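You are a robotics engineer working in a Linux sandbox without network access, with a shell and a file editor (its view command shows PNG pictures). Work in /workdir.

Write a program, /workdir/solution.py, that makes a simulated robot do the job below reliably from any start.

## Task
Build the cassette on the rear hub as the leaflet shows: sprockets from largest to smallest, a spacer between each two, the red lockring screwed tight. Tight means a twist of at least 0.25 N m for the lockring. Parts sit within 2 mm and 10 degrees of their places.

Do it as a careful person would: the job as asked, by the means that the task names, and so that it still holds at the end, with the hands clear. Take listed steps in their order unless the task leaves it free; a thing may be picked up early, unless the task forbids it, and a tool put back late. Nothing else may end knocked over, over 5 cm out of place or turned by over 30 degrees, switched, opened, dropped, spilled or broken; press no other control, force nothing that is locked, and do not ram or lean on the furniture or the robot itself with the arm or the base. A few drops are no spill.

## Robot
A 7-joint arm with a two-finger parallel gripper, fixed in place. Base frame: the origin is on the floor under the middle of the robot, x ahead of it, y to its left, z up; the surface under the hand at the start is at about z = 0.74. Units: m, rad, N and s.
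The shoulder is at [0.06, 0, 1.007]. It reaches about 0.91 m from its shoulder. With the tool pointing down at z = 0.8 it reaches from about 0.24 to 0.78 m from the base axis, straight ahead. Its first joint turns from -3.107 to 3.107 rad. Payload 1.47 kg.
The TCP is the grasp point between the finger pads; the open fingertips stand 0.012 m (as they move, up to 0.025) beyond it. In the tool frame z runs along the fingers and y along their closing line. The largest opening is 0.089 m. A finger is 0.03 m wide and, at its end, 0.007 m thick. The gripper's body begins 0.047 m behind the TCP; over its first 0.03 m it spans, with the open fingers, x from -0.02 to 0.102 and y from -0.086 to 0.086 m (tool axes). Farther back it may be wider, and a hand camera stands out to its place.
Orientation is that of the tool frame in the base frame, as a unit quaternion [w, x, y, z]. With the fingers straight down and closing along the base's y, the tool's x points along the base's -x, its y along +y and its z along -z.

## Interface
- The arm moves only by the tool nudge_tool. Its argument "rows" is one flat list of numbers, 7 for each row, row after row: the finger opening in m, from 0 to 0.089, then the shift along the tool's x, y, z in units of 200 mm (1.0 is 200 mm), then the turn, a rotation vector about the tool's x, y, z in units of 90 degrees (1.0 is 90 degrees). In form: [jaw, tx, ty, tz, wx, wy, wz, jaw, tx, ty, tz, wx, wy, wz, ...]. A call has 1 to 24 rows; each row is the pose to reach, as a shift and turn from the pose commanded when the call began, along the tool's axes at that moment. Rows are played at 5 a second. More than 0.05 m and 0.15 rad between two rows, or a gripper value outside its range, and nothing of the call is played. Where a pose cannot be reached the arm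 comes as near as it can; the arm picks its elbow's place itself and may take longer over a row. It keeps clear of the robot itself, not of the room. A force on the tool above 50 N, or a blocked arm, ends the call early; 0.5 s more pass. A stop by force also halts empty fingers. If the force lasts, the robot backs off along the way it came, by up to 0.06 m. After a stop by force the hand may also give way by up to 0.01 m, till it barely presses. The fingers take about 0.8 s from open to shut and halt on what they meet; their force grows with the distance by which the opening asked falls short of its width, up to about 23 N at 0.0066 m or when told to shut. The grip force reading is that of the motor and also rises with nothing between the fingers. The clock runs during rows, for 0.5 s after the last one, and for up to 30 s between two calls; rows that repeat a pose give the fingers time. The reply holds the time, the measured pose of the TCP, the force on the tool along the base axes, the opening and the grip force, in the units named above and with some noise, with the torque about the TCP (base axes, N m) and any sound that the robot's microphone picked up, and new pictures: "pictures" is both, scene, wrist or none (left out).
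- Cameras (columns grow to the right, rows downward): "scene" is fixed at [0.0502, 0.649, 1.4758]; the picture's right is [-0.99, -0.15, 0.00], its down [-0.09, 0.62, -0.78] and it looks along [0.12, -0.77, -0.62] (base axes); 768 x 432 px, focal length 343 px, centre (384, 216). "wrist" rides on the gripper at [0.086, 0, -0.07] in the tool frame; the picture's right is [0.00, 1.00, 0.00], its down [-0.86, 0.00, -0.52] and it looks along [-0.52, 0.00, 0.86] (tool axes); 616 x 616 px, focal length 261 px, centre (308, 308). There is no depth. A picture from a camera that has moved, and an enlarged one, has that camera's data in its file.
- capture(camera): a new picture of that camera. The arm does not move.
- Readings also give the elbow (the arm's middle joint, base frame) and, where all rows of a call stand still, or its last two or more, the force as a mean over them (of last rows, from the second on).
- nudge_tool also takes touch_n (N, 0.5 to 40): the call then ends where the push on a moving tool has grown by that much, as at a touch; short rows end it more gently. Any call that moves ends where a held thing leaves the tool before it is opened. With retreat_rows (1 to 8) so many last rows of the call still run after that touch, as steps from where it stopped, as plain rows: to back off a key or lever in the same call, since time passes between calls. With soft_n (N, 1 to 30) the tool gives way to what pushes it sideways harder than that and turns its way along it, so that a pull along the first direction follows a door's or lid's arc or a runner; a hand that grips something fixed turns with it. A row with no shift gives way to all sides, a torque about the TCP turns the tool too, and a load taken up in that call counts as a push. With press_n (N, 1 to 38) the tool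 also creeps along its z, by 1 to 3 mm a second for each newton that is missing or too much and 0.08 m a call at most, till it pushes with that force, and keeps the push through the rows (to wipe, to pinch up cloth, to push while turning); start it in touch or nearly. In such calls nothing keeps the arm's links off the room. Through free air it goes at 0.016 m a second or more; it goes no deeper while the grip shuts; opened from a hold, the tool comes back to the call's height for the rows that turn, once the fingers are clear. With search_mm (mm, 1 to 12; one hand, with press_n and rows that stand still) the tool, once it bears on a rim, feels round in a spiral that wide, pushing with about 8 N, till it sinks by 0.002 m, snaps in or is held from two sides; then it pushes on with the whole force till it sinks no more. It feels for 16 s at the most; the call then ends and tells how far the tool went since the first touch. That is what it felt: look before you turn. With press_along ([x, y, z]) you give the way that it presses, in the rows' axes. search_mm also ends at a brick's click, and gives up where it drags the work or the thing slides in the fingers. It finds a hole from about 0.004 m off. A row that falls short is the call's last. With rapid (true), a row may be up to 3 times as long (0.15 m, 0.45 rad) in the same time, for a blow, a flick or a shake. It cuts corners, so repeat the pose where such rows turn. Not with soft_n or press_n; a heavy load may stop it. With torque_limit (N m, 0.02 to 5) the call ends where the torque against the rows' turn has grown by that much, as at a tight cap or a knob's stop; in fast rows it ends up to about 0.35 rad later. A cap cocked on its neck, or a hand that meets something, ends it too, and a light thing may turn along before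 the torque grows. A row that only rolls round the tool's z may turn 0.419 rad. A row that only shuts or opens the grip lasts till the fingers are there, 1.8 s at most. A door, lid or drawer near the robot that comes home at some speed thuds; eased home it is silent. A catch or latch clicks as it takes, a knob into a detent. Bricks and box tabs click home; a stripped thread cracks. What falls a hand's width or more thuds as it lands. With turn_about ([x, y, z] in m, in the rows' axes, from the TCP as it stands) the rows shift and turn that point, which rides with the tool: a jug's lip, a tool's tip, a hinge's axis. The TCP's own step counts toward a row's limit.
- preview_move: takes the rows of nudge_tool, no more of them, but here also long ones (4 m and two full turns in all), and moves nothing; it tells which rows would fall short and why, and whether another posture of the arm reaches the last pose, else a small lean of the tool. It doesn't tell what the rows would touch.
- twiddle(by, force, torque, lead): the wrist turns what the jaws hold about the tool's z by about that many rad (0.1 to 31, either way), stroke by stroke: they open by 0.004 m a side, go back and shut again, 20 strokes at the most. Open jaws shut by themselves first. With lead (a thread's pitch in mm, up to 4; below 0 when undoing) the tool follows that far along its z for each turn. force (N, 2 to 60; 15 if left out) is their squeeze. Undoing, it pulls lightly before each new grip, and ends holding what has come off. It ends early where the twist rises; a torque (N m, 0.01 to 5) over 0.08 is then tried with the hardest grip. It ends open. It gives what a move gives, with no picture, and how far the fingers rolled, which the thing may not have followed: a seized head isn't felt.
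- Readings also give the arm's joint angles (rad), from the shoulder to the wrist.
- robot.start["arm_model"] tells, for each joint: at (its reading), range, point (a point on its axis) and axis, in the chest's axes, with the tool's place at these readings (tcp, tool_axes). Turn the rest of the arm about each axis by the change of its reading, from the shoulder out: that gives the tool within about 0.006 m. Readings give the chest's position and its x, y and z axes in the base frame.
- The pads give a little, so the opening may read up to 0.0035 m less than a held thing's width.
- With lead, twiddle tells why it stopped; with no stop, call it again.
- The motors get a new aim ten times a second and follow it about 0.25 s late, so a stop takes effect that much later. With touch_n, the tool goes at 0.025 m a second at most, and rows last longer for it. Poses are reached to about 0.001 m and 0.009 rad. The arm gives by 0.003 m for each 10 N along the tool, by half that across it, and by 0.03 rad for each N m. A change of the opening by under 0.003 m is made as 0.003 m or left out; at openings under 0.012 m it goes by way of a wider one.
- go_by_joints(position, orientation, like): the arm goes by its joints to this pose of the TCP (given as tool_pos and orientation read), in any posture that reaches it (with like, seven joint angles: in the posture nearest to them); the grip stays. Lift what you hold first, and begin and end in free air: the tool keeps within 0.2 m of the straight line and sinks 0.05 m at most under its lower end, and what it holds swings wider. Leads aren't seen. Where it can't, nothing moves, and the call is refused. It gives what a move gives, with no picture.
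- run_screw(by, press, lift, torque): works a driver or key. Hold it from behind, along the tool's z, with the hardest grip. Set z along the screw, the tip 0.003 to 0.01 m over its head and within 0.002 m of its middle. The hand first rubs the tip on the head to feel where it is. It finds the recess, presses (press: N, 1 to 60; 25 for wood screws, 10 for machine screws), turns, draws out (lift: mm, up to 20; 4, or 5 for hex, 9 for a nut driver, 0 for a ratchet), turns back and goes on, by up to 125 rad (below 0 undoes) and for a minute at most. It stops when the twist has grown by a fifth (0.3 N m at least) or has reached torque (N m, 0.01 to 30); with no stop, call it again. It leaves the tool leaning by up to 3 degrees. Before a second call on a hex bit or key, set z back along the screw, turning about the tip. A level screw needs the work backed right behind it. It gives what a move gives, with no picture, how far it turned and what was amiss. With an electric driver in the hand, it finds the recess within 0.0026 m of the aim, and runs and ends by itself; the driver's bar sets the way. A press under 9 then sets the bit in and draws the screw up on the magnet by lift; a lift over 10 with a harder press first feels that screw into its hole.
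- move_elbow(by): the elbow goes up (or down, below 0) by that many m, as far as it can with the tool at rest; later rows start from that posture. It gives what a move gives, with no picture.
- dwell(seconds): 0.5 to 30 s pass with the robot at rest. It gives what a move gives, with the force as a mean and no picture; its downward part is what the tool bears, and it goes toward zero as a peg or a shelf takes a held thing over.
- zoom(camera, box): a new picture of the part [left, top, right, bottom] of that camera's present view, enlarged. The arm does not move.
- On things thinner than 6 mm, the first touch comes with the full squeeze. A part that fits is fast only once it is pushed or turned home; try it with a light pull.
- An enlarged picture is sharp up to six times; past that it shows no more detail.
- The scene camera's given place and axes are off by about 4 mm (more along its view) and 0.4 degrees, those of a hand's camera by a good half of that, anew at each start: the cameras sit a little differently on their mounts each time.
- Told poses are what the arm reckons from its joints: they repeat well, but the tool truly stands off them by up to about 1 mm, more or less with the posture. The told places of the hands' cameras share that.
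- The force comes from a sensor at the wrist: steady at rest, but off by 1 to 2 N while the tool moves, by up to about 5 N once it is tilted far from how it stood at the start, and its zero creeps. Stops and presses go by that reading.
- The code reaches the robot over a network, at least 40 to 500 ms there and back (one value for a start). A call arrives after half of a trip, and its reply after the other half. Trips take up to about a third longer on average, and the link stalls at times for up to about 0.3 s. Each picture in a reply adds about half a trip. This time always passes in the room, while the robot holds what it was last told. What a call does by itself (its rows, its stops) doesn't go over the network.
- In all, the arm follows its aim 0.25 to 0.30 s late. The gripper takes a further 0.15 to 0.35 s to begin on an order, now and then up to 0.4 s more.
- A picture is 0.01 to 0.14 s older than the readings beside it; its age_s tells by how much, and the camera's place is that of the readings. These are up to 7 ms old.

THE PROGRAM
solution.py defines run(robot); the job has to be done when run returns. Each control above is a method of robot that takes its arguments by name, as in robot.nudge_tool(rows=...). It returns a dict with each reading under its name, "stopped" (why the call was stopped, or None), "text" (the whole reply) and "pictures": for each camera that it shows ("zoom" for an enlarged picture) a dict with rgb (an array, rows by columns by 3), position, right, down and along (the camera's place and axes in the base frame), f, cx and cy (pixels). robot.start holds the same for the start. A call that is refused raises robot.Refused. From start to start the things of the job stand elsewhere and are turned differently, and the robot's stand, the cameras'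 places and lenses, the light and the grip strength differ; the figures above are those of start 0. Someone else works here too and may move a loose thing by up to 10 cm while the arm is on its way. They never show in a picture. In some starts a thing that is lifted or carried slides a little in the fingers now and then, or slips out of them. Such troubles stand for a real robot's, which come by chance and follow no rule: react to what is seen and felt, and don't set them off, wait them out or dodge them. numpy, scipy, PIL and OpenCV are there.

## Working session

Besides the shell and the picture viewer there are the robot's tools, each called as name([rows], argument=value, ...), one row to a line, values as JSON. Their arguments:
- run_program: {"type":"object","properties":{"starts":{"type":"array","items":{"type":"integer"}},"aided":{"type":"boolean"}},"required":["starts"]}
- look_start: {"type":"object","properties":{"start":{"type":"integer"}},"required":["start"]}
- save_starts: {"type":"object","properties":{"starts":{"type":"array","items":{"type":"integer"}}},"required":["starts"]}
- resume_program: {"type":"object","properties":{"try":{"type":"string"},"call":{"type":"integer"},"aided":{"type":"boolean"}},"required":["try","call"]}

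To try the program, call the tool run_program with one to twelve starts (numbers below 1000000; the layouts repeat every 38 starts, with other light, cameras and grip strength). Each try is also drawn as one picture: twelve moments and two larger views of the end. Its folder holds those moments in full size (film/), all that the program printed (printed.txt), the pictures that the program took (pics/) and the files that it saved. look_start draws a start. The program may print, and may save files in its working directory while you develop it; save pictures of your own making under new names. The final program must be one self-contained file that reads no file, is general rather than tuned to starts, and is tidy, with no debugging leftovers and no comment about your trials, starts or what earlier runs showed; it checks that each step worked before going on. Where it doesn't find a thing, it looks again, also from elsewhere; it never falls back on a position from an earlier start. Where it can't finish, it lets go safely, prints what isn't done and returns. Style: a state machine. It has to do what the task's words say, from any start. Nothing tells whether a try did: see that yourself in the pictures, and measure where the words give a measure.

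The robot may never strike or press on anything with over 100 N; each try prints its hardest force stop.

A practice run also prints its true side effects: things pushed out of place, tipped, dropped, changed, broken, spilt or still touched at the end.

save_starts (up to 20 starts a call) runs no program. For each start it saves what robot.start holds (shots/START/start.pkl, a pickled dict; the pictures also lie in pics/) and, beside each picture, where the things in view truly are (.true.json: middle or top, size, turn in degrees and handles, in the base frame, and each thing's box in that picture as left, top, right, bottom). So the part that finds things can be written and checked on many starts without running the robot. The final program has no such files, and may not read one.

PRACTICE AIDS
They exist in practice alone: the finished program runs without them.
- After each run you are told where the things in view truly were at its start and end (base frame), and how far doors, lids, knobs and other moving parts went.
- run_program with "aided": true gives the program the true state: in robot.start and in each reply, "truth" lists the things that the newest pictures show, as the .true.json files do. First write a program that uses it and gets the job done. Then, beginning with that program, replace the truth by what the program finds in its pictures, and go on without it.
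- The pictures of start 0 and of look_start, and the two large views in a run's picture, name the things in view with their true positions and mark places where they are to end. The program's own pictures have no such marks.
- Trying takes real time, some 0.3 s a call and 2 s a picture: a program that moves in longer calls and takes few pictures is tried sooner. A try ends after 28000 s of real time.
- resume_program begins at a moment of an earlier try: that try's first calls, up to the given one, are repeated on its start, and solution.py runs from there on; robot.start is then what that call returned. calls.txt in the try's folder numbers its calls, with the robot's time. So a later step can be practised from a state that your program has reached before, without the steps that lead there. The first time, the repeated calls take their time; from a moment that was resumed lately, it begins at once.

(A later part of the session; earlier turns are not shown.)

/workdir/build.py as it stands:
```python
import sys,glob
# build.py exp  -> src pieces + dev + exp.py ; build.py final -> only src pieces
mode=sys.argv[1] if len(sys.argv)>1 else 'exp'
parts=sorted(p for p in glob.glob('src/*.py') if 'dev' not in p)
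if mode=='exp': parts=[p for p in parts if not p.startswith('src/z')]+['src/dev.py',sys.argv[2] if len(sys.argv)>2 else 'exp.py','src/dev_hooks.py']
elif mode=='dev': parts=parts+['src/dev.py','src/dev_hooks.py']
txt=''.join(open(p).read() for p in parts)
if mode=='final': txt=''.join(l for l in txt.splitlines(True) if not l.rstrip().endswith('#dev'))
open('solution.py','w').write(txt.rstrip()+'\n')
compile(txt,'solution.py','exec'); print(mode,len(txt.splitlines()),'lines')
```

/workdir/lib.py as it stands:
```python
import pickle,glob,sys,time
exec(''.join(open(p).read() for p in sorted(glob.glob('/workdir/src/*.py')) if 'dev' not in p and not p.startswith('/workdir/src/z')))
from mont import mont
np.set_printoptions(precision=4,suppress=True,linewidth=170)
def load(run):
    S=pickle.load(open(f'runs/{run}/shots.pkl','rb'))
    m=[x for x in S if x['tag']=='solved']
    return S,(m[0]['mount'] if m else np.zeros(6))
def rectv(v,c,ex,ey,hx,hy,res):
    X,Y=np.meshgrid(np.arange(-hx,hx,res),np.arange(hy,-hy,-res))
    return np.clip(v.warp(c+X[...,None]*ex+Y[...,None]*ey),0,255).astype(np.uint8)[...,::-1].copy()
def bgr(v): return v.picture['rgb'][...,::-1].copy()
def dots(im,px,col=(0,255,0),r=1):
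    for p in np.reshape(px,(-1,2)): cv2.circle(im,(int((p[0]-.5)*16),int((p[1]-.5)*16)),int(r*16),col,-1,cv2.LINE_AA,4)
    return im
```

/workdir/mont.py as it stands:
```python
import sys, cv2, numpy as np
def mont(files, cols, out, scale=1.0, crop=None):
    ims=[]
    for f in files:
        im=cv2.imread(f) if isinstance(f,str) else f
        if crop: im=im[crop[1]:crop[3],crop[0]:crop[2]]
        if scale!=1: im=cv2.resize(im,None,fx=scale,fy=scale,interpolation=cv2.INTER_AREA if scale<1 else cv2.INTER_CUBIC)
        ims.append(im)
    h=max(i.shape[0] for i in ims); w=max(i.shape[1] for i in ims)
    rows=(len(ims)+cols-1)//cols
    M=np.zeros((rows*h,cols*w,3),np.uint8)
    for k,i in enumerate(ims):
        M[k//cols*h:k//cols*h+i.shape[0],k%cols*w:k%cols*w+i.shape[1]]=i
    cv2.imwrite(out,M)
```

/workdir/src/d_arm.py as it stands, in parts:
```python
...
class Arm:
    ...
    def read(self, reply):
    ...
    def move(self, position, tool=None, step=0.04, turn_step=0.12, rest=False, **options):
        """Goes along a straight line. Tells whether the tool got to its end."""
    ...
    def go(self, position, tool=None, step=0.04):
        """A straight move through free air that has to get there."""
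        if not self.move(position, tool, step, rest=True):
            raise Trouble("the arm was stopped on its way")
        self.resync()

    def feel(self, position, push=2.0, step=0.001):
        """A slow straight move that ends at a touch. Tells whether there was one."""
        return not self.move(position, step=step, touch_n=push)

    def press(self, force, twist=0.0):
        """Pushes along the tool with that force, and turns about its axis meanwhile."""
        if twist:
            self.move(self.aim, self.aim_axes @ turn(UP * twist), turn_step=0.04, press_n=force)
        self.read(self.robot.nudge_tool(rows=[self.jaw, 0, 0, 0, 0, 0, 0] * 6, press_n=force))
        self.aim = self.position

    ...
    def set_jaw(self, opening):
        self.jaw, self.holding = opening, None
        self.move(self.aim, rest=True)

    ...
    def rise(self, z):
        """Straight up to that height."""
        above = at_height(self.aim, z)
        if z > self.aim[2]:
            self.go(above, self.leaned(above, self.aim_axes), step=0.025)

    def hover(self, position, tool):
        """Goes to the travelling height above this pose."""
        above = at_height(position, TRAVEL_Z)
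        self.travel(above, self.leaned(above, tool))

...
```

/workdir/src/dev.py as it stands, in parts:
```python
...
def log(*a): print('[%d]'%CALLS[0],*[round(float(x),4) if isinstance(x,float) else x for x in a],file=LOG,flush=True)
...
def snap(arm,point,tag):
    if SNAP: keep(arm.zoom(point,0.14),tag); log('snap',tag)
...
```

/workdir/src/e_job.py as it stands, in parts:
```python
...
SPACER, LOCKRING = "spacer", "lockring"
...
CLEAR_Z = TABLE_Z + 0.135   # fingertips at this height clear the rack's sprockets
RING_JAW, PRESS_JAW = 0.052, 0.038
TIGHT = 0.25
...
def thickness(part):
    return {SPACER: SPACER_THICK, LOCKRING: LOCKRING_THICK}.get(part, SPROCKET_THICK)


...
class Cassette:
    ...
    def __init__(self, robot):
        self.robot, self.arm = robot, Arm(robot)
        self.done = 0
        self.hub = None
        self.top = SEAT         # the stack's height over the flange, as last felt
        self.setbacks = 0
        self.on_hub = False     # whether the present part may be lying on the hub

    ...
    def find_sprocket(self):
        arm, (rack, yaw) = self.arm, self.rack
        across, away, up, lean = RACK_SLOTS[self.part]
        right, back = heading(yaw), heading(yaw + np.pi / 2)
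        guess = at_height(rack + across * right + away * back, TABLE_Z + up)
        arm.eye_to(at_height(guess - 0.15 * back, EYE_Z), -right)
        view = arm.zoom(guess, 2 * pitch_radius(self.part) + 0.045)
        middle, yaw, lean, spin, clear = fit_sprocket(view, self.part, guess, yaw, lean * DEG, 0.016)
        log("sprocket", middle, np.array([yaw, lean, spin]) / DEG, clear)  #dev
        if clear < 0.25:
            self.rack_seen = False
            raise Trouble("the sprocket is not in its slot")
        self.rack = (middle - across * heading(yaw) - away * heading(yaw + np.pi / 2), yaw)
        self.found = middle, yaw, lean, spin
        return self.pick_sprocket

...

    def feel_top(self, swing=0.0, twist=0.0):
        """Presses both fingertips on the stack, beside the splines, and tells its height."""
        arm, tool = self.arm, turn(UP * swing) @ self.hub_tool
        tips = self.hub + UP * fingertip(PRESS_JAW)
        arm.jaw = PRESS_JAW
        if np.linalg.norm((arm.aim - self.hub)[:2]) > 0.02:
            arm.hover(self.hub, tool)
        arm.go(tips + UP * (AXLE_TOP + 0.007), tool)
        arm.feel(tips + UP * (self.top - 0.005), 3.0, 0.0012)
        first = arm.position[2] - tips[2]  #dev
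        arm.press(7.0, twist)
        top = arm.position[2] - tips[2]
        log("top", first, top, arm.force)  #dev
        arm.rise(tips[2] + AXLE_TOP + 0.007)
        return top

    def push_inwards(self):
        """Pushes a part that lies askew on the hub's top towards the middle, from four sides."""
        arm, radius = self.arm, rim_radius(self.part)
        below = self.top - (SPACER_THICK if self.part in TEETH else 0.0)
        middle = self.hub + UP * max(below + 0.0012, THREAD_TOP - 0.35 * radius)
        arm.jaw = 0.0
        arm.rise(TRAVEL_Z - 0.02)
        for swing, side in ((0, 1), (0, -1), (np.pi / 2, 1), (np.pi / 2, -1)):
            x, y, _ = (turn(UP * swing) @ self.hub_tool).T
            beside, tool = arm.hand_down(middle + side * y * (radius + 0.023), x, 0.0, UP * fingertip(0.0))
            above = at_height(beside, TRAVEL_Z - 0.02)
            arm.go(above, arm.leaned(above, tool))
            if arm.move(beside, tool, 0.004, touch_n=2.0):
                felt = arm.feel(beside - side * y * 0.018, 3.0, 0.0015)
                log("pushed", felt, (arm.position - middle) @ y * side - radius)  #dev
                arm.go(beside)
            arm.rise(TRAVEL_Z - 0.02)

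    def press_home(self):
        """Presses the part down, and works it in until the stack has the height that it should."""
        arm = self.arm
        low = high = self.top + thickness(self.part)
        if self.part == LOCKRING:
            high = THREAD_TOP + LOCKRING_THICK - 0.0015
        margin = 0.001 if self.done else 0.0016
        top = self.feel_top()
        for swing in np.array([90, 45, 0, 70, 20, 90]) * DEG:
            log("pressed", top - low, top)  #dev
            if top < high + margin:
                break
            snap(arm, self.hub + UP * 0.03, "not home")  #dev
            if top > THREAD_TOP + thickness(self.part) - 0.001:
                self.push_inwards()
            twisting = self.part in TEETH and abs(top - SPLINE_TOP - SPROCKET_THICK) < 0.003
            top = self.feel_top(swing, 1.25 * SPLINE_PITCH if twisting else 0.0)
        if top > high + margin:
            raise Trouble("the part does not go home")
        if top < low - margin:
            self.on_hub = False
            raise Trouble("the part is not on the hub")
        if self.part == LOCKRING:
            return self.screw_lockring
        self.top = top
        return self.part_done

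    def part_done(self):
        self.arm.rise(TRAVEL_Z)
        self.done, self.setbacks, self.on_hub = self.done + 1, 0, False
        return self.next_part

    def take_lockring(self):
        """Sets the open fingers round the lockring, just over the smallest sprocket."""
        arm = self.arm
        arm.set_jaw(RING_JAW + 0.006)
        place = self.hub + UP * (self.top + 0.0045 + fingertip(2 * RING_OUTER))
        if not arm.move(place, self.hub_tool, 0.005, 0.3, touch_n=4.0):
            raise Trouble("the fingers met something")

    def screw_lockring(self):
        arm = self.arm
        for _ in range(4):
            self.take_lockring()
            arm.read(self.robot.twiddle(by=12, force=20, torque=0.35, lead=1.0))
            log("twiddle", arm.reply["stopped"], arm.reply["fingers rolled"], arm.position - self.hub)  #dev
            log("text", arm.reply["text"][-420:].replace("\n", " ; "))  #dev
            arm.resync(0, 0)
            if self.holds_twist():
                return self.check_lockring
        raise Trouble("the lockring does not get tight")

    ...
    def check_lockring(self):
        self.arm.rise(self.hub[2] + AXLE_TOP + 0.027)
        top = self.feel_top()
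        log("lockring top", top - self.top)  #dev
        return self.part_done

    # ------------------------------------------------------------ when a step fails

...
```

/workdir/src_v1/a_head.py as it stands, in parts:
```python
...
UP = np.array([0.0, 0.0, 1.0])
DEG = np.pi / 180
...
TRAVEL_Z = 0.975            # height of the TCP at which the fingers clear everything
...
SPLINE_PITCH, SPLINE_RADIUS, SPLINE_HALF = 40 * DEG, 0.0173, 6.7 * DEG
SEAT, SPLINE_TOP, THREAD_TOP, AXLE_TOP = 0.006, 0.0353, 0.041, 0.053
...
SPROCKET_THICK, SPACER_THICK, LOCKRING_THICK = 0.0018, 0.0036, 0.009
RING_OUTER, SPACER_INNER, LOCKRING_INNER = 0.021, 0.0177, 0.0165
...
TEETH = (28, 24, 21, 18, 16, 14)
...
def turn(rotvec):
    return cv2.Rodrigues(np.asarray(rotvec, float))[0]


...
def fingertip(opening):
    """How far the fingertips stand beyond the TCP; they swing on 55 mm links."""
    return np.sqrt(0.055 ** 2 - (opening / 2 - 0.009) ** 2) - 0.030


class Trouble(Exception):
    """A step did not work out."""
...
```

```bash
cd /workdir && sed -n '76,81p' runs/034_start3/trace.txt | cut -c1-230; grep -E "^\[25[0-9]\] (top|lowered)" runs/034_start13/log.txt; echo; sed -n '262,271p' runs/034_start24/trace.txt | cut -c1-260; grep -E "^\[(1?[0-9]|2[0-9])\] " runs/034_start24/log.txt | cut -c1-200; ls -la --time-style=full-iso runs/034_start*/log.txt solution.py | cut -c30-
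```

```text
76 nudge_tool {} (4, [52.0, 0.0, 0.0, -48.2, 0.0, 0.0, 0.0]) -> 157.9 [0.6101, -0.0994, 0.9321] F [-0.11, -0.66, -0.21] T [0.1, 0.02, 0.0] w 0.0516 J   
77 nudge_tool {} (16, [38.0, -0.9, 0.9, -4.1, 0.0, 0.0, 90.0]) -> 161.8 [0.6101, -0.1008, 0.9364] F [0.17, -0.66, -0.41] T [0.05, 0.07, 0.0] w 0.0384 J   
78 nudge_tool {'touch_n': 3.0} (22, [38.0, 0.0, 0.0, 26.3, 0.0, 0.0, 0.0]) -> 166.9 [0.6106, -0.1007, 0.9094] F [0.3, -0.8, -0.7] T [0.11, 0.05, -0.01] w 0.0384 J   
79 nudge_tool {'touch_n': 3.0} (22, [38.0, 0.0, 0.0, 26.3, 0.0, 0.0, 0.0]) -> 171.9 [0.6108, -0.1004, 0.8877] F [-0.3, -0.5, 0.4] T [0.1, 0.03, 0.01] w 0.0384 J  stopped in row 22: the force on the tool changed by as much as was a
80 nudge_tool {'press_n': 7.0} (6, [38.0, 0.0, 0.0, 0.0, 0.0, 0.0, 0.0]) -> 174.4 [0.6104, -0.1003, 0.8838] F [-2.05, 0.13, 4.76] T [0.03, 0.02, 0.0] w 0.0423 J   
81 nudge_tool {} (5, [38.0, 0.0, 0.0, -52.5, 0.0, 0.0, 0.0]) -> 176.1 [0.6101, -0.1008, 0.9359] F [0.01, -0.37, -0.4] T [0.06, 0.03, -0.01] w 0.0423 J   
[252] lowered 0.0292 0.025
[258] top 0.0284 0.0276 [-0.98  0.65  5.86]

262 nudge_tool {} (3, [0.0, 0.6, -0.6, 0.0, 0.0, 0.0, 0.0]) -> 572.2 [0.6606, -0.0993, 0.92] F [-0.05, 0.03, -0.27] T [-0.01, 0.04, 0.04] w 0.0413 J   
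263 nudge_tool {'touch_n': 2.5} (22, [0.0, 0.0, 0.0, 21.3, 0.0, 0.0, 0.0]) -> 577.2 [0.6606, -0.0995, 0.9009] F [-0.1, 0.1, 0.6] T [0.0, 0.03, 0.02] w 0.0413 J  stopped in row 22: the force on the tool changed by as much as was asked; the commanded pose now li
264 nudge_tool {} (3, [52.0, 0.0, 0.0, 0.0, 0.0, 0.0, 0.0]) -> 578.8 [0.6606, -0.0995, 0.9009] F [0.08, 0.1, 0.07] T [-0.01, 0.03, 0.03] w 0.0524 J   
265 nudge_tool {} (4, [52.0, 0.0, 0.0, -31.5, 0.0, 0.0, 0.0]) -> 580.2 [0.6601, -0.0993, 0.9324] F [-0.04, 0.02, -0.09] T [0.0, 0.02, 0.04] w 0.0524 J   
266 nudge_tool {} (16, [38.0, -0.6, 0.6, -4.1, 0.0, 0.0, 90.0]) -> 584.0 [0.6603, -0.1, 0.9361] F [0.0, 0.15, -0.25] T [-0.04, 0.04, 0.03] w 0.0384 J   
267 nudge_tool {'touch_n': 3.0} (22, [38.0, 0.0, 0.0, 26.4, 0.0, 0.0, 0.0]) -> 589.1 [0.6603, -0.0999, 0.91] F [-0.2, 0.0, -0.2] T [-0.01, 0.0, 0.03] w 0.0384 J   
268 nudge_tool {'touch_n': 3.0} (12, [38.0, 0.0, 0.0, 14.4, 0.0, 0.0, 0.0]) -> 591.2 [0.66, -0.1, 0.9042] F [-0.4, -0.1, 0.5] T [0.01, 0.01, 0.03] w 0.0384 J  stopped in row 8: the force on the tool changed by as much as was asked; the commanded pose now lies 
269 nudge_tool {'press_n': 7.0} (6, [38.0, 0.0, 0.0, 0.0, 0.0, 0.0, 0.0]) -> 593.9 [0.6608, -0.1005, 0.9041] F [-2.11, 0.49, 6.07] T [0.08, 0.0, 0.0] w 0.0352 J   
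270 nudge_tool {} (4, [38.0, 0.0, 0.0, -32.4, 0.0, 0.0, 0.0]) -> 594.8 [0.6598, -0.1003, 0.9312] F [-0.1, 0.0, -0.2] T [0.0, 0.0, 0.03] w 0.0404 J  stopped in row 3: the held thing left the tool; the commanded pose is now the measured one 
271 nudge_tool {} (3, [52.4, 0.0, 0.0, 0.0, 0.0, 0.0, 0.0]) -> 596.4 [0.6597, -0.1001, 0.9309] F [-0.08, 0.03, -0.23] T [-0.01, 0.01, 0.03] w 0.0524 J   
[5] survey (array([ 0.562, -0.3  ,  0.75 ]), np.float64(4.136430327226561)) (array([0.57, 0.04, 0.75]), np.float64(4.293509959906051)) 5 1
[17] hub [ 0.6601 -0.1002  0.8524] 10.1079 [-0.0013 -0.0008  0.0029 -0.0022  0.002   0.0002] 0.0001 6
[17] == part 28
[19] rack (array([0.57 , 0.036, 0.75 ]), np.float64(4.293509959906051))
[21] sprocket [ 0.5908 -0.0349  0.8054] [245.3015   3.2175  10.9738] 0.2288
[21] TROUBLE find_sprocket the sprocket is not in its slot [ 0.4167 -0.059   0.9801] 25.5
[23] == part 28
[25] rack (array([0.57 , 0.036, 0.75 ]), np.float64(4.293509959906051))
[27] sprocket [ 0.5908 -0.0349  0.8061] [247.1641   1.8769   9.4211] 0.3547
1 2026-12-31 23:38:14.592608725 +0000 runs/034_start13/log.txt
2 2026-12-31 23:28:21.516280448 +0000 runs/034_start24/log.txt
2 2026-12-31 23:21:59.248262174 +0000 runs/034_start3/log.txt
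7 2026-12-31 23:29:10.320282782 +0000 runs/034_start8/log.txt
2 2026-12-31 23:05:50.766810763 +0000 solution.py
```

```bash
cd /workdir
python3 - <<'E'
s=open('src/e_job.py').read()
a=s.index('    def feel_top('); b=s.index('    def push_inwards(')
s=s[:a]+'''    def feel_top(self, swing=0.0, firm=False):
        """Sets both fingertips on the stack, beside the splines, and tells its height.
        A firm touch also twists a sprocket, so that it drops into the splines."""
        arm, tool = self.arm, turn(UP * swing) @ self.hub_tool
        arm.jaw = 0.046 if self.part in TEETH else 0.038
        tips = self.hub + UP * (fingertip(arm.jaw) + self.bias)
        if np.linalg.norm((arm.aim - self.hub)[:2]) > 0.02:
            arm.hover(self.hub, tool)
        arm.go(tips + UP * (AXLE_TOP + 0.007), tool)
        arm.feel(tips + UP * (self.top - 0.005), 4.5 if firm else 3.0, 0.0012)
        if firm and self.part in TEETH:
            arm.press(7.0, 1.25 * SPLINE_PITCH)
        top = arm.position[2] - tips[2]
        arm.rise(tips[2] + AXLE_TOP + 0.007)
        return top

'''+s[b:]
a=s.index('    def press_home('); b=s.index('    def part_done(')
s=s[:a]+'''    def press_home(self):
        """Presses the part down, and works it in until the stack has the height that it should."""
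        home = self.top + thickness(self.part)
        low, high = home - 0.002, home + (0.001 if self.done else 0.0016)
        if self.part == LOCKRING:
            high = THREAD_TOP + LOCKRING_THICK - 0.001
        top = home
        for swing in np.array([0, 90, 45, 0, 70, 20, 90]) * DEG:
            earlier, top = top, self.feel_top(swing, firm=top > high)
            log("pressed", top - home, top)  #dev
            if low < top < high:
                self.bias += 0.0 if self.done else top - home
                return self.screw_lockring if self.part == LOCKRING else self.part_done
            snap(self.arm, self.hub + UP * 0.03, "not home")  #dev
            if max(earlier, top) < low:
                self.on_hub = False
                raise Trouble("it is not on the hub")
            if top > THREAD_TOP + thickness(self.part) - 0.001:
                self.push_inwards()
        raise Trouble("it does not go home")

'''+s[b:]
s=s.replace('''        self.arm.rise(TRAVEL_Z)
        self.done, self.setbacks''','''        self.arm.rise(TRAVEL_Z)
        self.top += thickness(self.part)
        self.done, self.setbacks''')
s=s.replace('''        self.top = SEAT         # the stack's height over the flange, as last felt
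''','''        self.top = SEAT         # the stack's height over the flange
        self.bias = 0.0         # by how much the fingertips feel it too high
''').replace("RING_JAW, PRESS_JAW = 0.052, 0.038","RING_JAW = 0.052")
s=s.replace('''        arm.set_jaw(RING_JAW + 0.006)
        place = self.hub + UP * (self.top + 0.0045 + fingertip(2 * RING_OUTER))
        if not arm.move(place, self.hub_tool, 0.005, 0.3, touch_n=4.0):
''','''        arm.jaw = RING_JAW + 0.006
        arm.rise(TRAVEL_Z)
        arm.hover(self.hub, self.hub_tool)
        place = self.hub + UP * (self.top + self.bias + 0.0045 + fingertip(2 * RING_OUTER))
        arm.go(place + UP * 0.02)
        if arm.feel(place, 4.0, 0.004):
''').replace("by=12, force=20, torque=0.35","by=14, force=20, torque=0.35")
s=s.replace('''            log("text", arm.reply["text"][-420:].replace("\\n", " ; "))  #dev\n''','')
s=s.replace('''        log("lockring top", top - self.top)  #dev
''','''        log("lockring top", top - self.top)  #dev
        if top > self.top + LOCKRING_THICK + 0.0018:
            raise Trouble("it is tight but not down")
''')
s=s.replace('if clear < 0.25:','if clear < 0.2:')
open('src/e_job.py','w').write(s)
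E
python3 build.py dev; grep -h "sprocket \[" runs/03[04]*/log.txt | awk '{print $NF}' | sort -n | head -12 | tr '\n' ' '
```

```text
dev 1083 lines
0.1417 0.1572 0.1578 0.1727 0.1779 0.1805 0.2288 0.2545 0.3335 0.3462 0.3547 0.3697 
```

run_program(starts=[39,44,45,49,53,55,56,57])

```text
start 39: the program ran to its end; ended at 1081 s after 458 calls; force stops 0; side effects: none; picture: runs/035_start39/film.png
truly, at the start (base frame, m): twenty-eight tooth sprocket middle [0.618, 0.169, 0.806], turned -77.0 degrees; sprocket spacer middle [0.538, -0.15, 0.759], turned -113.0 degrees; twenty-four tooth sprocket middle [0.589, 0.291, 0.798], turned -77.0 degrees; sprocket spacer middle [0.508, -0.219, 0.759], turned -113.0 degrees; twenty-one tooth sprocket middle [0.541, 0.279, 0.793], turned -77.0 degrees; sprocket spacer middle [0.478, -0.288, 0.759], turned -113.0 degrees; eighteen tooth sprocket middle [0.57, 0.158, 0.787], turned -77.0 degrees; sprocket spacer middle [0.608, -0.18, 0.759], turned -113.0 degrees; sixteen tooth sprocket middle [0.523, 0.147, 0.783], turned -77.0 degrees; sprocket spacer middle [0.578, -0.249, 0.759], turned -113.0 degrees; fourteen tooth sprocket middle [0.494, 0.268, 0.779], turned -77.0 degrees; lockring middle [0.548, -0.318, 0.761], turned -113.0 degrees; sprocket rack middle [0.558, 0.217, 0.751], turned -77.0 degrees; spacer board middle [0.543, -0.234, 0.748], turned -113.0 degrees
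truly, at the end (base frame, m): twenty-eight tooth sprocket middle [0.61, -0.05, 0.859], turned 150.0 degrees; twenty-four tooth sprocket middle [0.61, -0.05, 0.864], turned 150.0 degrees; twenty-one tooth sprocket middle [0.61, -0.05, 0.87], turned 150.0 degrees; eighteen tooth sprocket middle [0.61, -0.05, 0.875], turned 149.0 degrees; sixteen tooth sprocket middle [0.61, -0.05, 0.881], turned 149.0 degrees; fourteen tooth sprocket middle [0.61, -0.05, 0.886], turned 151.0 degrees; lockring middle [0.61, -0.05, 0.892], turned 24.0 degrees; leaflet middle [0.849, -0.055, 0.873], turned -74.0 degrees; spacer board middle [0.543, -0.234, 0.748], turned -113.0 degrees; sprocket rack middle [0.557, 0.216, 0.751], turned -77.0 degrees
The cassette is built and tight.

start 44: the program ran to its end; ended at 980 s after 426 calls; force stops 0; side effects: none; picture: runs/035_start44/film.png
truly, at the start (base frame, m): twenty-eight tooth sprocket middle [0.65, 0.065, 0.806], turned -81.0 degrees; sprocket spacer middle [0.435, -0.301, 0.759], turned -65.0 degrees; twenty-four tooth sprocket middle [0.631, 0.189, 0.798], turned -81.0 degrees; sprocket spacer middle [0.466, -0.369, 0.759], turned -65.0 degrees; twenty-one tooth sprocket middle [0.582, 0.181, 0.793], turned -81.0 degrees; sprocket spacer middle [0.498, -0.437, 0.759], turned -65.0 degrees; eighteen tooth sprocket middle [0.602, 0.058, 0.787], turned -81.0 degrees; sprocket spacer middle [0.503, -0.269, 0.759], turned -65.0 degrees; sixteen tooth sprocket middle [0.554, 0.05, 0.783], turned -81.0 degrees; sprocket spacer middle [0.535, -0.337, 0.759], turned -65.0 degrees; fourteen tooth sprocket middle [0.534, 0.174, 0.779], turned -81.0 degrees; lockring middle [0.567, -0.404, 0.761],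 turned -65.0 degrees; spacer board middle [0.501, -0.353, 0.748], turned -65.0 degrees
truly, at the end (base frame, m): twenty-eight tooth sprocket middle [0.61, -0.15, 0.859], turned 150.0 degrees; twenty-four tooth sprocket middle [0.61, -0.15, 0.864], turned 150.0 degrees; twenty-one tooth sprocket middle [0.61, -0.15, 0.87], turned 150.0 degrees; eighteen tooth sprocket middle [0.61, -0.15, 0.875], turned 150.0 degrees; sixteen tooth sprocket middle [0.61, -0.15, 0.881], turned 149.0 degrees; fourteen tooth sprocket middle [0.61, -0.15, 0.886], turned 151.0 degrees; lockring middle [0.61, -0.15, 0.892], turned 3.0 degrees; leaflet middle [0.847, -0.036, 0.873], turned -104.0 degrees; spacer board middle [0.501, -0.353, 0.748], turned -65.0 degrees; sprocket rack middle [0.594, 0.117, 0.751], turned -81.0 degrees
The cassette is built and tight.

start 45: the program ran to its end; ended at 1029 s after 426 calls; force stops 0; side effects: none; picture: runs/035_start45/film.png
truly, at the start (base frame, m): twenty-eight tooth sprocket middle [0.559, 0.444, 0.806], turned -86.0 degrees; sprocket spacer middle [0.548, 0.113, 0.759], turned -98.0 degrees; twenty-four tooth sprocket middle [0.548, 0.568, 0.798], turned -86.0 degrees; sprocket spacer middle [0.537, 0.039, 0.759], turned -98.0 degrees; twenty-one tooth sprocket middle [0.499, 0.564, 0.793], turned -86.0 degrees; sprocket spacer middle [0.527, -0.035, 0.759], turned -98.0 degrees; eighteen tooth sprocket middle [0.51, 0.44, 0.787], turned -86.0 degrees; sprocket spacer middle [0.623, 0.102, 0.759], turned -98.0 degrees; sixteen tooth sprocket middle [0.462, 0.436, 0.783], turned -85.0 degrees; sprocket spacer middle [0.613, 0.028, 0.759], turned -98.0 degrees; fourteen tooth sprocket middle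 [0.451, 0.56, 0.779], turned -85.0 degrees; lockring middle [0.602, -0.046, 0.761], turned -98.0 degrees
truly, at the end (base frame, m): twenty-eight tooth sprocket middle [0.61, 0.3, 0.859], turned -171.0 degrees; twenty-four tooth sprocket middle [0.61, 0.3, 0.864], turned -170.0 degrees; twenty-one tooth sprocket middle [0.61, 0.3, 0.87], turned -171.0 degrees; eighteen tooth sprocket middle [0.61, 0.3, 0.875], turned -170.0 degrees; sixteen tooth sprocket middle [0.61, 0.3, 0.881], turned -170.0 degrees; fourteen tooth sprocket middle [0.61, 0.3, 0.886], turned -169.0 degrees; lockring middle [0.61, 0.3, 0.892], turned 30.0 degrees; leaflet middle [0.832, 0.236, 0.873], turned -93.0 degrees; sprocket rack middle [0.505, 0.499, 0.751], turned -85.0 degrees; spacer board middle [0.575, 0.033, 0.748], turned -98.0 degrees
The cassette is built and tight.

start 49: the program ran to its end; ended at 1094 s after 431 calls; force stops 0; side effects: none; picture: runs/035_start49/film.png
truly, at the start (base frame, m): twenty-eight tooth sprocket middle [0.526, 0.34, 0.806], turned -124.0 degrees; sprocket spacer middle [0.598, 0.082, 0.759], turned -110.0 degrees; twenty-four tooth sprocket middle [0.596, 0.444, 0.798], turned -124.0 degrees; sprocket spacer middle [0.572, 0.012, 0.759], turned -110.0 degrees; twenty-one tooth sprocket middle [0.555, 0.471, 0.793], turned -124.0 degrees; sprocket spacer middle [0.546, -0.059, 0.759], turned -110.0 degrees; eighteen tooth sprocket middle [0.485, 0.367, 0.787], turned -124.0 degrees; sprocket spacer middle [0.67, 0.056, 0.759], turned -110.0 degrees; sixteen tooth sprocket middle [0.445, 0.394, 0.783], turned -124.0 degrees; sprocket spacer middle [0.644, -0.015, 0.759], turned -110.0 degrees; fourteen tooth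 sprocket middle [0.515, 0.498, 0.779], turned -124.0 degrees; lockring middle [0.618, -0.085, 0.761], turned -110.0 degrees; sprocket rack middle [0.52, 0.416, 0.751], turned -124.0 degrees
truly, at the end (base frame, m): twenty-eight tooth sprocket middle [0.61, 0.2, 0.859], turned 151.0 degrees; twenty-four tooth sprocket middle [0.61, 0.2, 0.864], turned -171.0 degrees; twenty-one tooth sprocket middle [0.61, 0.2, 0.87], turned 149.0 degrees; eighteen tooth sprocket middle [0.61, 0.2, 0.875], turned 148.0 degrees; sixteen tooth sprocket middle [0.61, 0.2, 0.881], turned 148.0 degrees; fourteen tooth sprocket middle [0.61, 0.2, 0.886], turned 152.0 degrees; lockring middle [0.61, 0.2, 0.892], turned 47.0 degrees; leaflet middle [0.847, 0.121, 0.873], turned -85.0 degrees; spacer board middle [0.608, -0.002, 0.748], turned -110.0 degrees; sprocket rack middle [0.52, 0.416, 0.751], turned -124.0 degrees
The cassette is built and tight.

start 53: the program ran to its end; ended at 1043 s after 435 calls; force stops 0; side effects: none; picture: runs/035_start53/film.png
truly, at the start (base frame, m): twenty-eight tooth sprocket middle [0.723, 0.086, 0.806], turned -97.0 degrees; sprocket spacer middle [0.57, -0.269, 0.759], turned -61.0 degrees; twenty-four tooth sprocket middle [0.739, 0.21, 0.798], turned -97.0 degrees; sprocket spacer middle [0.606, -0.334, 0.759], turned -61.0 degrees; twenty-one tooth sprocket middle [0.689, 0.216, 0.793], turned -97.0 degrees; sprocket spacer middle [0.643, -0.4, 0.759], turned -61.0 degrees; eighteen tooth sprocket middle [0.675, 0.092, 0.787], turned -97.0 degrees; sprocket spacer middle [0.636, -0.232, 0.759], turned -61.0 degrees; sixteen tooth sprocket middle [0.627, 0.098, 0.783], turned -97.0 degrees; sprocket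 spacer middle [0.673, -0.297, 0.759], turned -61.0 degrees; fourteen tooth sprocket middle [0.642, 0.222, 0.779], turned -97.0 degrees; lockring middle [0.71, -0.362, 0.761], turned -61.0 degrees; sprocket rack middle [0.684, 0.151, 0.751], turned -97.0 degrees
truly, at the end (base frame, m): twenty-eight tooth sprocket middle [0.66, -0.1, 0.859], turned 149.0 degrees; twenty-four tooth sprocket middle [0.66, -0.1, 0.864], turned 149.0 degrees; twenty-one tooth sprocket middle [0.66, -0.1, 0.87], turned 150.0 degrees; eighteen tooth sprocket middle [0.66, -0.1, 0.875], turned 150.0 degrees; sixteen tooth sprocket middle [0.66, -0.1, 0.881], turned 149.0 degrees; fourteen tooth sprocket middle [0.66, -0.1, 0.886], turned 149.0 degrees; lockring middle [0.66, -0.1, 0.892], turned -67.0 degrees; spacer board middle [0.64, -0.316, 0.748], turned -61.0 degrees; sprocket rack middle [0.682, 0.151, 0.751], turned -97.0 degrees; leaflet middle [0.973, -0.184, 0.873], turned -89.0 degrees
The cassette is built and tight.

start 55: the program ran to its end; ended at 1087 s after 443 calls; force stops 0; side effects: none; picture: runs/035_start55/film.png
truly, at the start (base frame, m): twenty-eight tooth sprocket middle [0.673, -0.025, 0.806], turned -125.0 degrees; sprocket spacer middle [0.544, -0.292, 0.759], turned -126.0 degrees; twenty-four tooth sprocket middle [0.744, 0.078, 0.798], turned -125.0 degrees; sprocket spacer middle [0.499, -0.353, 0.759], turned -126.0 degrees; twenty-one tooth sprocket middle [0.703, 0.106, 0.793], turned -125.0 degrees; sprocket spacer middle [0.455, -0.414, 0.759], turned -126.0 degrees; eighteen tooth sprocket middle [0.633, 0.003, 0.787], turned -125.0 degrees; sprocket spacer middle [0.605, -0.337, 0.759], turned -126.0 degrees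; sixteen tooth sprocket middle [0.593, 0.03, 0.783], turned -124.0 degrees; sprocket spacer middle [0.561, -0.398, 0.759], turned -126.0 degrees; fourteen tooth sprocket middle [0.663, 0.133, 0.779], turned -124.0 degrees; lockring middle [0.517, -0.459, 0.761], turned -126.0 degrees
truly, at the end (base frame, m): twenty-eight tooth sprocket middle [0.61, -0.2, 0.859], turned 148.0 degrees; twenty-four tooth sprocket middle [0.61, -0.2, 0.864], turned 150.0 degrees; twenty-one tooth sprocket middle [0.61, -0.2, 0.87], turned 150.0 degrees; eighteen tooth sprocket middle [0.61, -0.2, 0.875], turned 149.0 degrees; sixteen tooth sprocket middle [0.61, -0.2, 0.881], turned 149.0 degrees; fourteen tooth sprocket middle [0.61, -0.2, 0.886], turned 148.0 degrees; lockring middle [0.61, -0.2, 0.892], turned -14.0 degrees; spacer board middle [0.53, -0.376, 0.748], turned -126.0 degrees; leaflet middle [0.92, -0.229, 0.873], turned -86.0 degrees; sprocket rack middle [0.669, 0.051, 0.751], turned -124.0 degrees
28-tooth sprocket: the sprocket is not in its slot
28-tooth sprocket: the sprocket is not in its slot
The cassette is built and tight.

start 56: the program ran to its end; ended at 1019 s after 434 calls; force stops 0; side effects: none; picture: runs/035_start56/film.png
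truly, at the start (base frame, m): twenty-eight tooth sprocket middle [0.677, 0.137, 0.806], turned -92.0 degrees; sprocket spacer middle [0.606, -0.228, 0.759], turned -90.0 degrees; twenty-four tooth sprocket middle [0.68, 0.262, 0.798], turned -92.0 degrees; sprocket spacer middle [0.607, -0.303, 0.759], turned -90.0 degrees; twenty-one tooth sprocket middle [0.631, 0.263, 0.793], turned -92.0 degrees; sprocket spacer middle [0.607, -0.378, 0.759], turned -90.0 degrees; eighteen tooth sprocket middle [0.628, 0.138, 0.787], turned -92.0 degrees; sprocket spacer middle [0.682, -0.227, 0.759], turned -90.0 degrees; sixteen tooth sprocket middle [0.58, 0.139, 0.783], turned -91.0 degrees; sprocket spacer middle [0.683, -0.302, 0.759], turned -90.0 degrees; fourteen tooth sprocket middle [0.583, 0.264, 0.779], turned -91.0 degrees; lockring middle [0.683, -0.377, 0.761], turned -90.0 degrees
truly, at the end (base frame, m): twenty-eight tooth sprocket middle [0.61, -0.05, 0.859], turned 149.0 degrees; twenty-four tooth sprocket middle [0.61, -0.05, 0.864], turned 150.0 degrees; twenty-one tooth sprocket middle [0.61, -0.05, 0.87], turned 151.0 degrees; eighteen tooth sprocket middle [0.61, -0.05, 0.875], turned 150.0 degrees; sixteen tooth sprocket middle [0.61, -0.05, 0.881], turned 149.0 degrees; fourteen tooth sprocket middle [0.61, -0.05, 0.886], turned 149.0 degrees; lockring middle [0.61, -0.05, 0.892], turned -53.0 degrees; leaflet middle [0.855, -0.162, 0.873], turned -83.0 degrees; sprocket rack middle [0.631, 0.198, 0.751], turned -91.0 degrees; spacer board middle [0.645, -0.303, 0.748], turned -90.0 degrees
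The cassette is built and tight.

start 57: the program ran to its end; ended at 1065 s after 425 calls; force stops 0; side effects: none; picture: runs/035_start57/film.png
truly, at the start (base frame, m): twenty-eight tooth sprocket middle [0.577, 0.079, 0.806], turned -102.0 degrees; sprocket spacer middle [0.446, -0.298, 0.759], turned -53.0 degrees; twenty-four tooth sprocket middle [0.603, 0.201, 0.798], turned -102.0 degrees; sprocket spacer middle [0.491, -0.358, 0.759], turned -53.0 degrees; twenty-one tooth sprocket middle [0.555, 0.211, 0.793], turned -102.0 degrees; sprocket spacer middle [0.536, -0.418, 0.759], turned -53.0 degrees; eighteen tooth sprocket middle [0.529, 0.089, 0.787], turned -102.0 degrees; sprocket spacer middle [0.507, -0.252, 0.759], turned -53.0 degrees; sixteen tooth sprocket middle [0.482, 0.099, 0.783], turned -102.0 degrees; sprocket spacer middle [0.552, -0.312, 0.759], turned -53.0 degrees; fourteen tooth sprocket middle [0.508, 0.221, 0.779], turned -102.0 degrees; lockring middle [0.597, -0.372, 0.761], turned -53.0 degrees; spacer board middle [0.522, -0.335, 0.748], turned -53.0 degrees
truly, at the end (base frame, m): twenty-eight tooth sprocket middle [0.61, -0.1, 0.859], turned 149.0 degrees; twenty-four tooth sprocket middle [0.61, -0.1, 0.864], turned 150.0 degrees; twenty-one tooth sprocket middle [0.61, -0.1, 0.87], turned 151.0 degrees; eighteen tooth sprocket middle [0.61, -0.1, 0.875], turned 148.0 degrees; sixteen tooth sprocket middle [0.61, -0.099, 0.881], turned 151.0 degrees; fourteen tooth sprocket middle [0.61, -0.099, 0.886], turned 151.0 degrees; lockring middle [0.61, -0.1, 0.892], turned 20.0 degrees; leaflet middle [0.842, -0.206, 0.873], turned -90.0 degrees; spacer board middle [0.522, -0.335, 0.748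], turned -53.0 degrees; sprocket rack middle [0.543, 0.147, 0.751], turned -102.0 degrees
The cassette is built and tight.
```

```bash
cd /workdir && python3 rep.py 035 70
```

```text
035_start39 |28 |s slid(1,2,-0) [72]!axle not felt gap24.4 |24 slid(1,0,5) |s |21 |s |18 slid(0,0,6) |s |16 slid(0,-0,6) |s |14 slid(1,-0,7) |L gap3.3 twid( 14) tw0.05/21N twid(['the', 'twist', 'at', 'the'] 4) tw0.37/21N [457]lockring top 0.0092
035_start44 |28 |s |24 |s |21 slid(1,-0,3) |s |18 slid(0,-0,2) |s |16 slid(-1,0,2) |s |14 slid(0,0,2) |L gap3.2 twid( 14) tw0.04/27N twid(['the', 'twist', 'at', 'the'] 4) tw0.53/28N [425]lockring top 0.009
035_start45 |28 |s |24 |s |21 |s |18 |s |16 |s |14 |L gap3.2 twid( 14) tw0.05/28N twid(['the', 'twist', 'at', 'the'] 5) tw0.54/28N [425]lockring top 0.0091
035_start49 |28 |s |24 |s |21 |s |18 |s |16 gap11.7 |s |14 |L gap3.3 twid( 14) tw0.04/27N twid(['the', 'twist', 'at', 'the'] 4) tw0.45/27N [430]lockring top 0.0092
035_start53 |28 |s |24 |s |21 slid(2,-0,0) |s |18 |s |16 |s |14 |L gap3.6 twid( 14) tw0.04/28N twid(['the', 'twist', 'at', 'the'] 5) tw0.51/28N [434]lockring top 0.0093
035_start55 |28 [21]TROUBLE find_sprocket the sprocket is not in its slot [ 0.5026 -0.0197 |28 [27]TROUBLE find_sprocket the sprocket is not in its slot [ 0.5021 -0.02 0 |28 low39.8 gap33.6 |s |24 |s |21 slid(-0,0,2) |s |18 |s |16 slid(-1,0,2) |s |14 |L gap3.6 twid( 14) tw0.05/28N twid(['the', 'twist', 'at', 'the'] 5) tw0.50/28N [442]lockring top 0.0093
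035_start56 |28 |s |24 slid(-0,0,5) |s |21 |s |18 slid(0,0,5) |s [250]!axle not felt |16 |s |14 slid(0,0,6) |L gap3.3 twid( 14) tw0.04/28N twid(['the', 'twist', 'at', 'the'] 4) tw0.52/27N [433]lockring top 0.0091
035_start57 |28 |s |24 low39.6 |s |21 |s |18 |s |16 |s |14 |L gap3.3 twid( 14) tw0.05/27N twid(['the', 'twist', 'at', 'the'] 4) tw0.47/28N [424]lockring top 0.0094
```

```bash
cd /workdir && cp solution.py good_035.py && cp -r src src_v2; grep -h "sprocket \[" runs/035_start55/log.txt | head -4; grep -h "sprocket \[" runs/035*/log.txt | awk '{print $NF}' | sort -n | head -12 | tr '\n' ' '; cat > t8.py <<'E'
exec(open('lib.py').read())
ims=[]
for r,c in (('035_start55',21),('034_start24',21),('035_start39',21)):
    S=pickle.load(open(f'runs/{r}/shots.pkl','rb'))
    s=[s for s in S if s.get('call')==c][0]; ims.append(s['pic']['rgb'][...,::-1])
mont(ims,3,'v/m.png')
E
python3 t8.py
```

```text
[21] sprocket [ 0.6745 -0.0231  0.8054] [236.9974   2.4972   9.8555] 0.1828
[27] sprocket [ 0.6747 -0.0235  0.8063] [237.5325   3.2739  10.0928] 0.1813
[33] sprocket [ 0.6744 -0.0245  0.8062] [235.9456   3.6138  11.2795] 0.2017
[99] sprocket [0.7457 0.0779 0.7985] [235.4275   3.2196  10.4551] 0.2927
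0.1813 0.1828 0.2017 0.2838 0.2927 0.3241 0.3388 0.362 0.393 0.4047 0.4094 0.4143 
```

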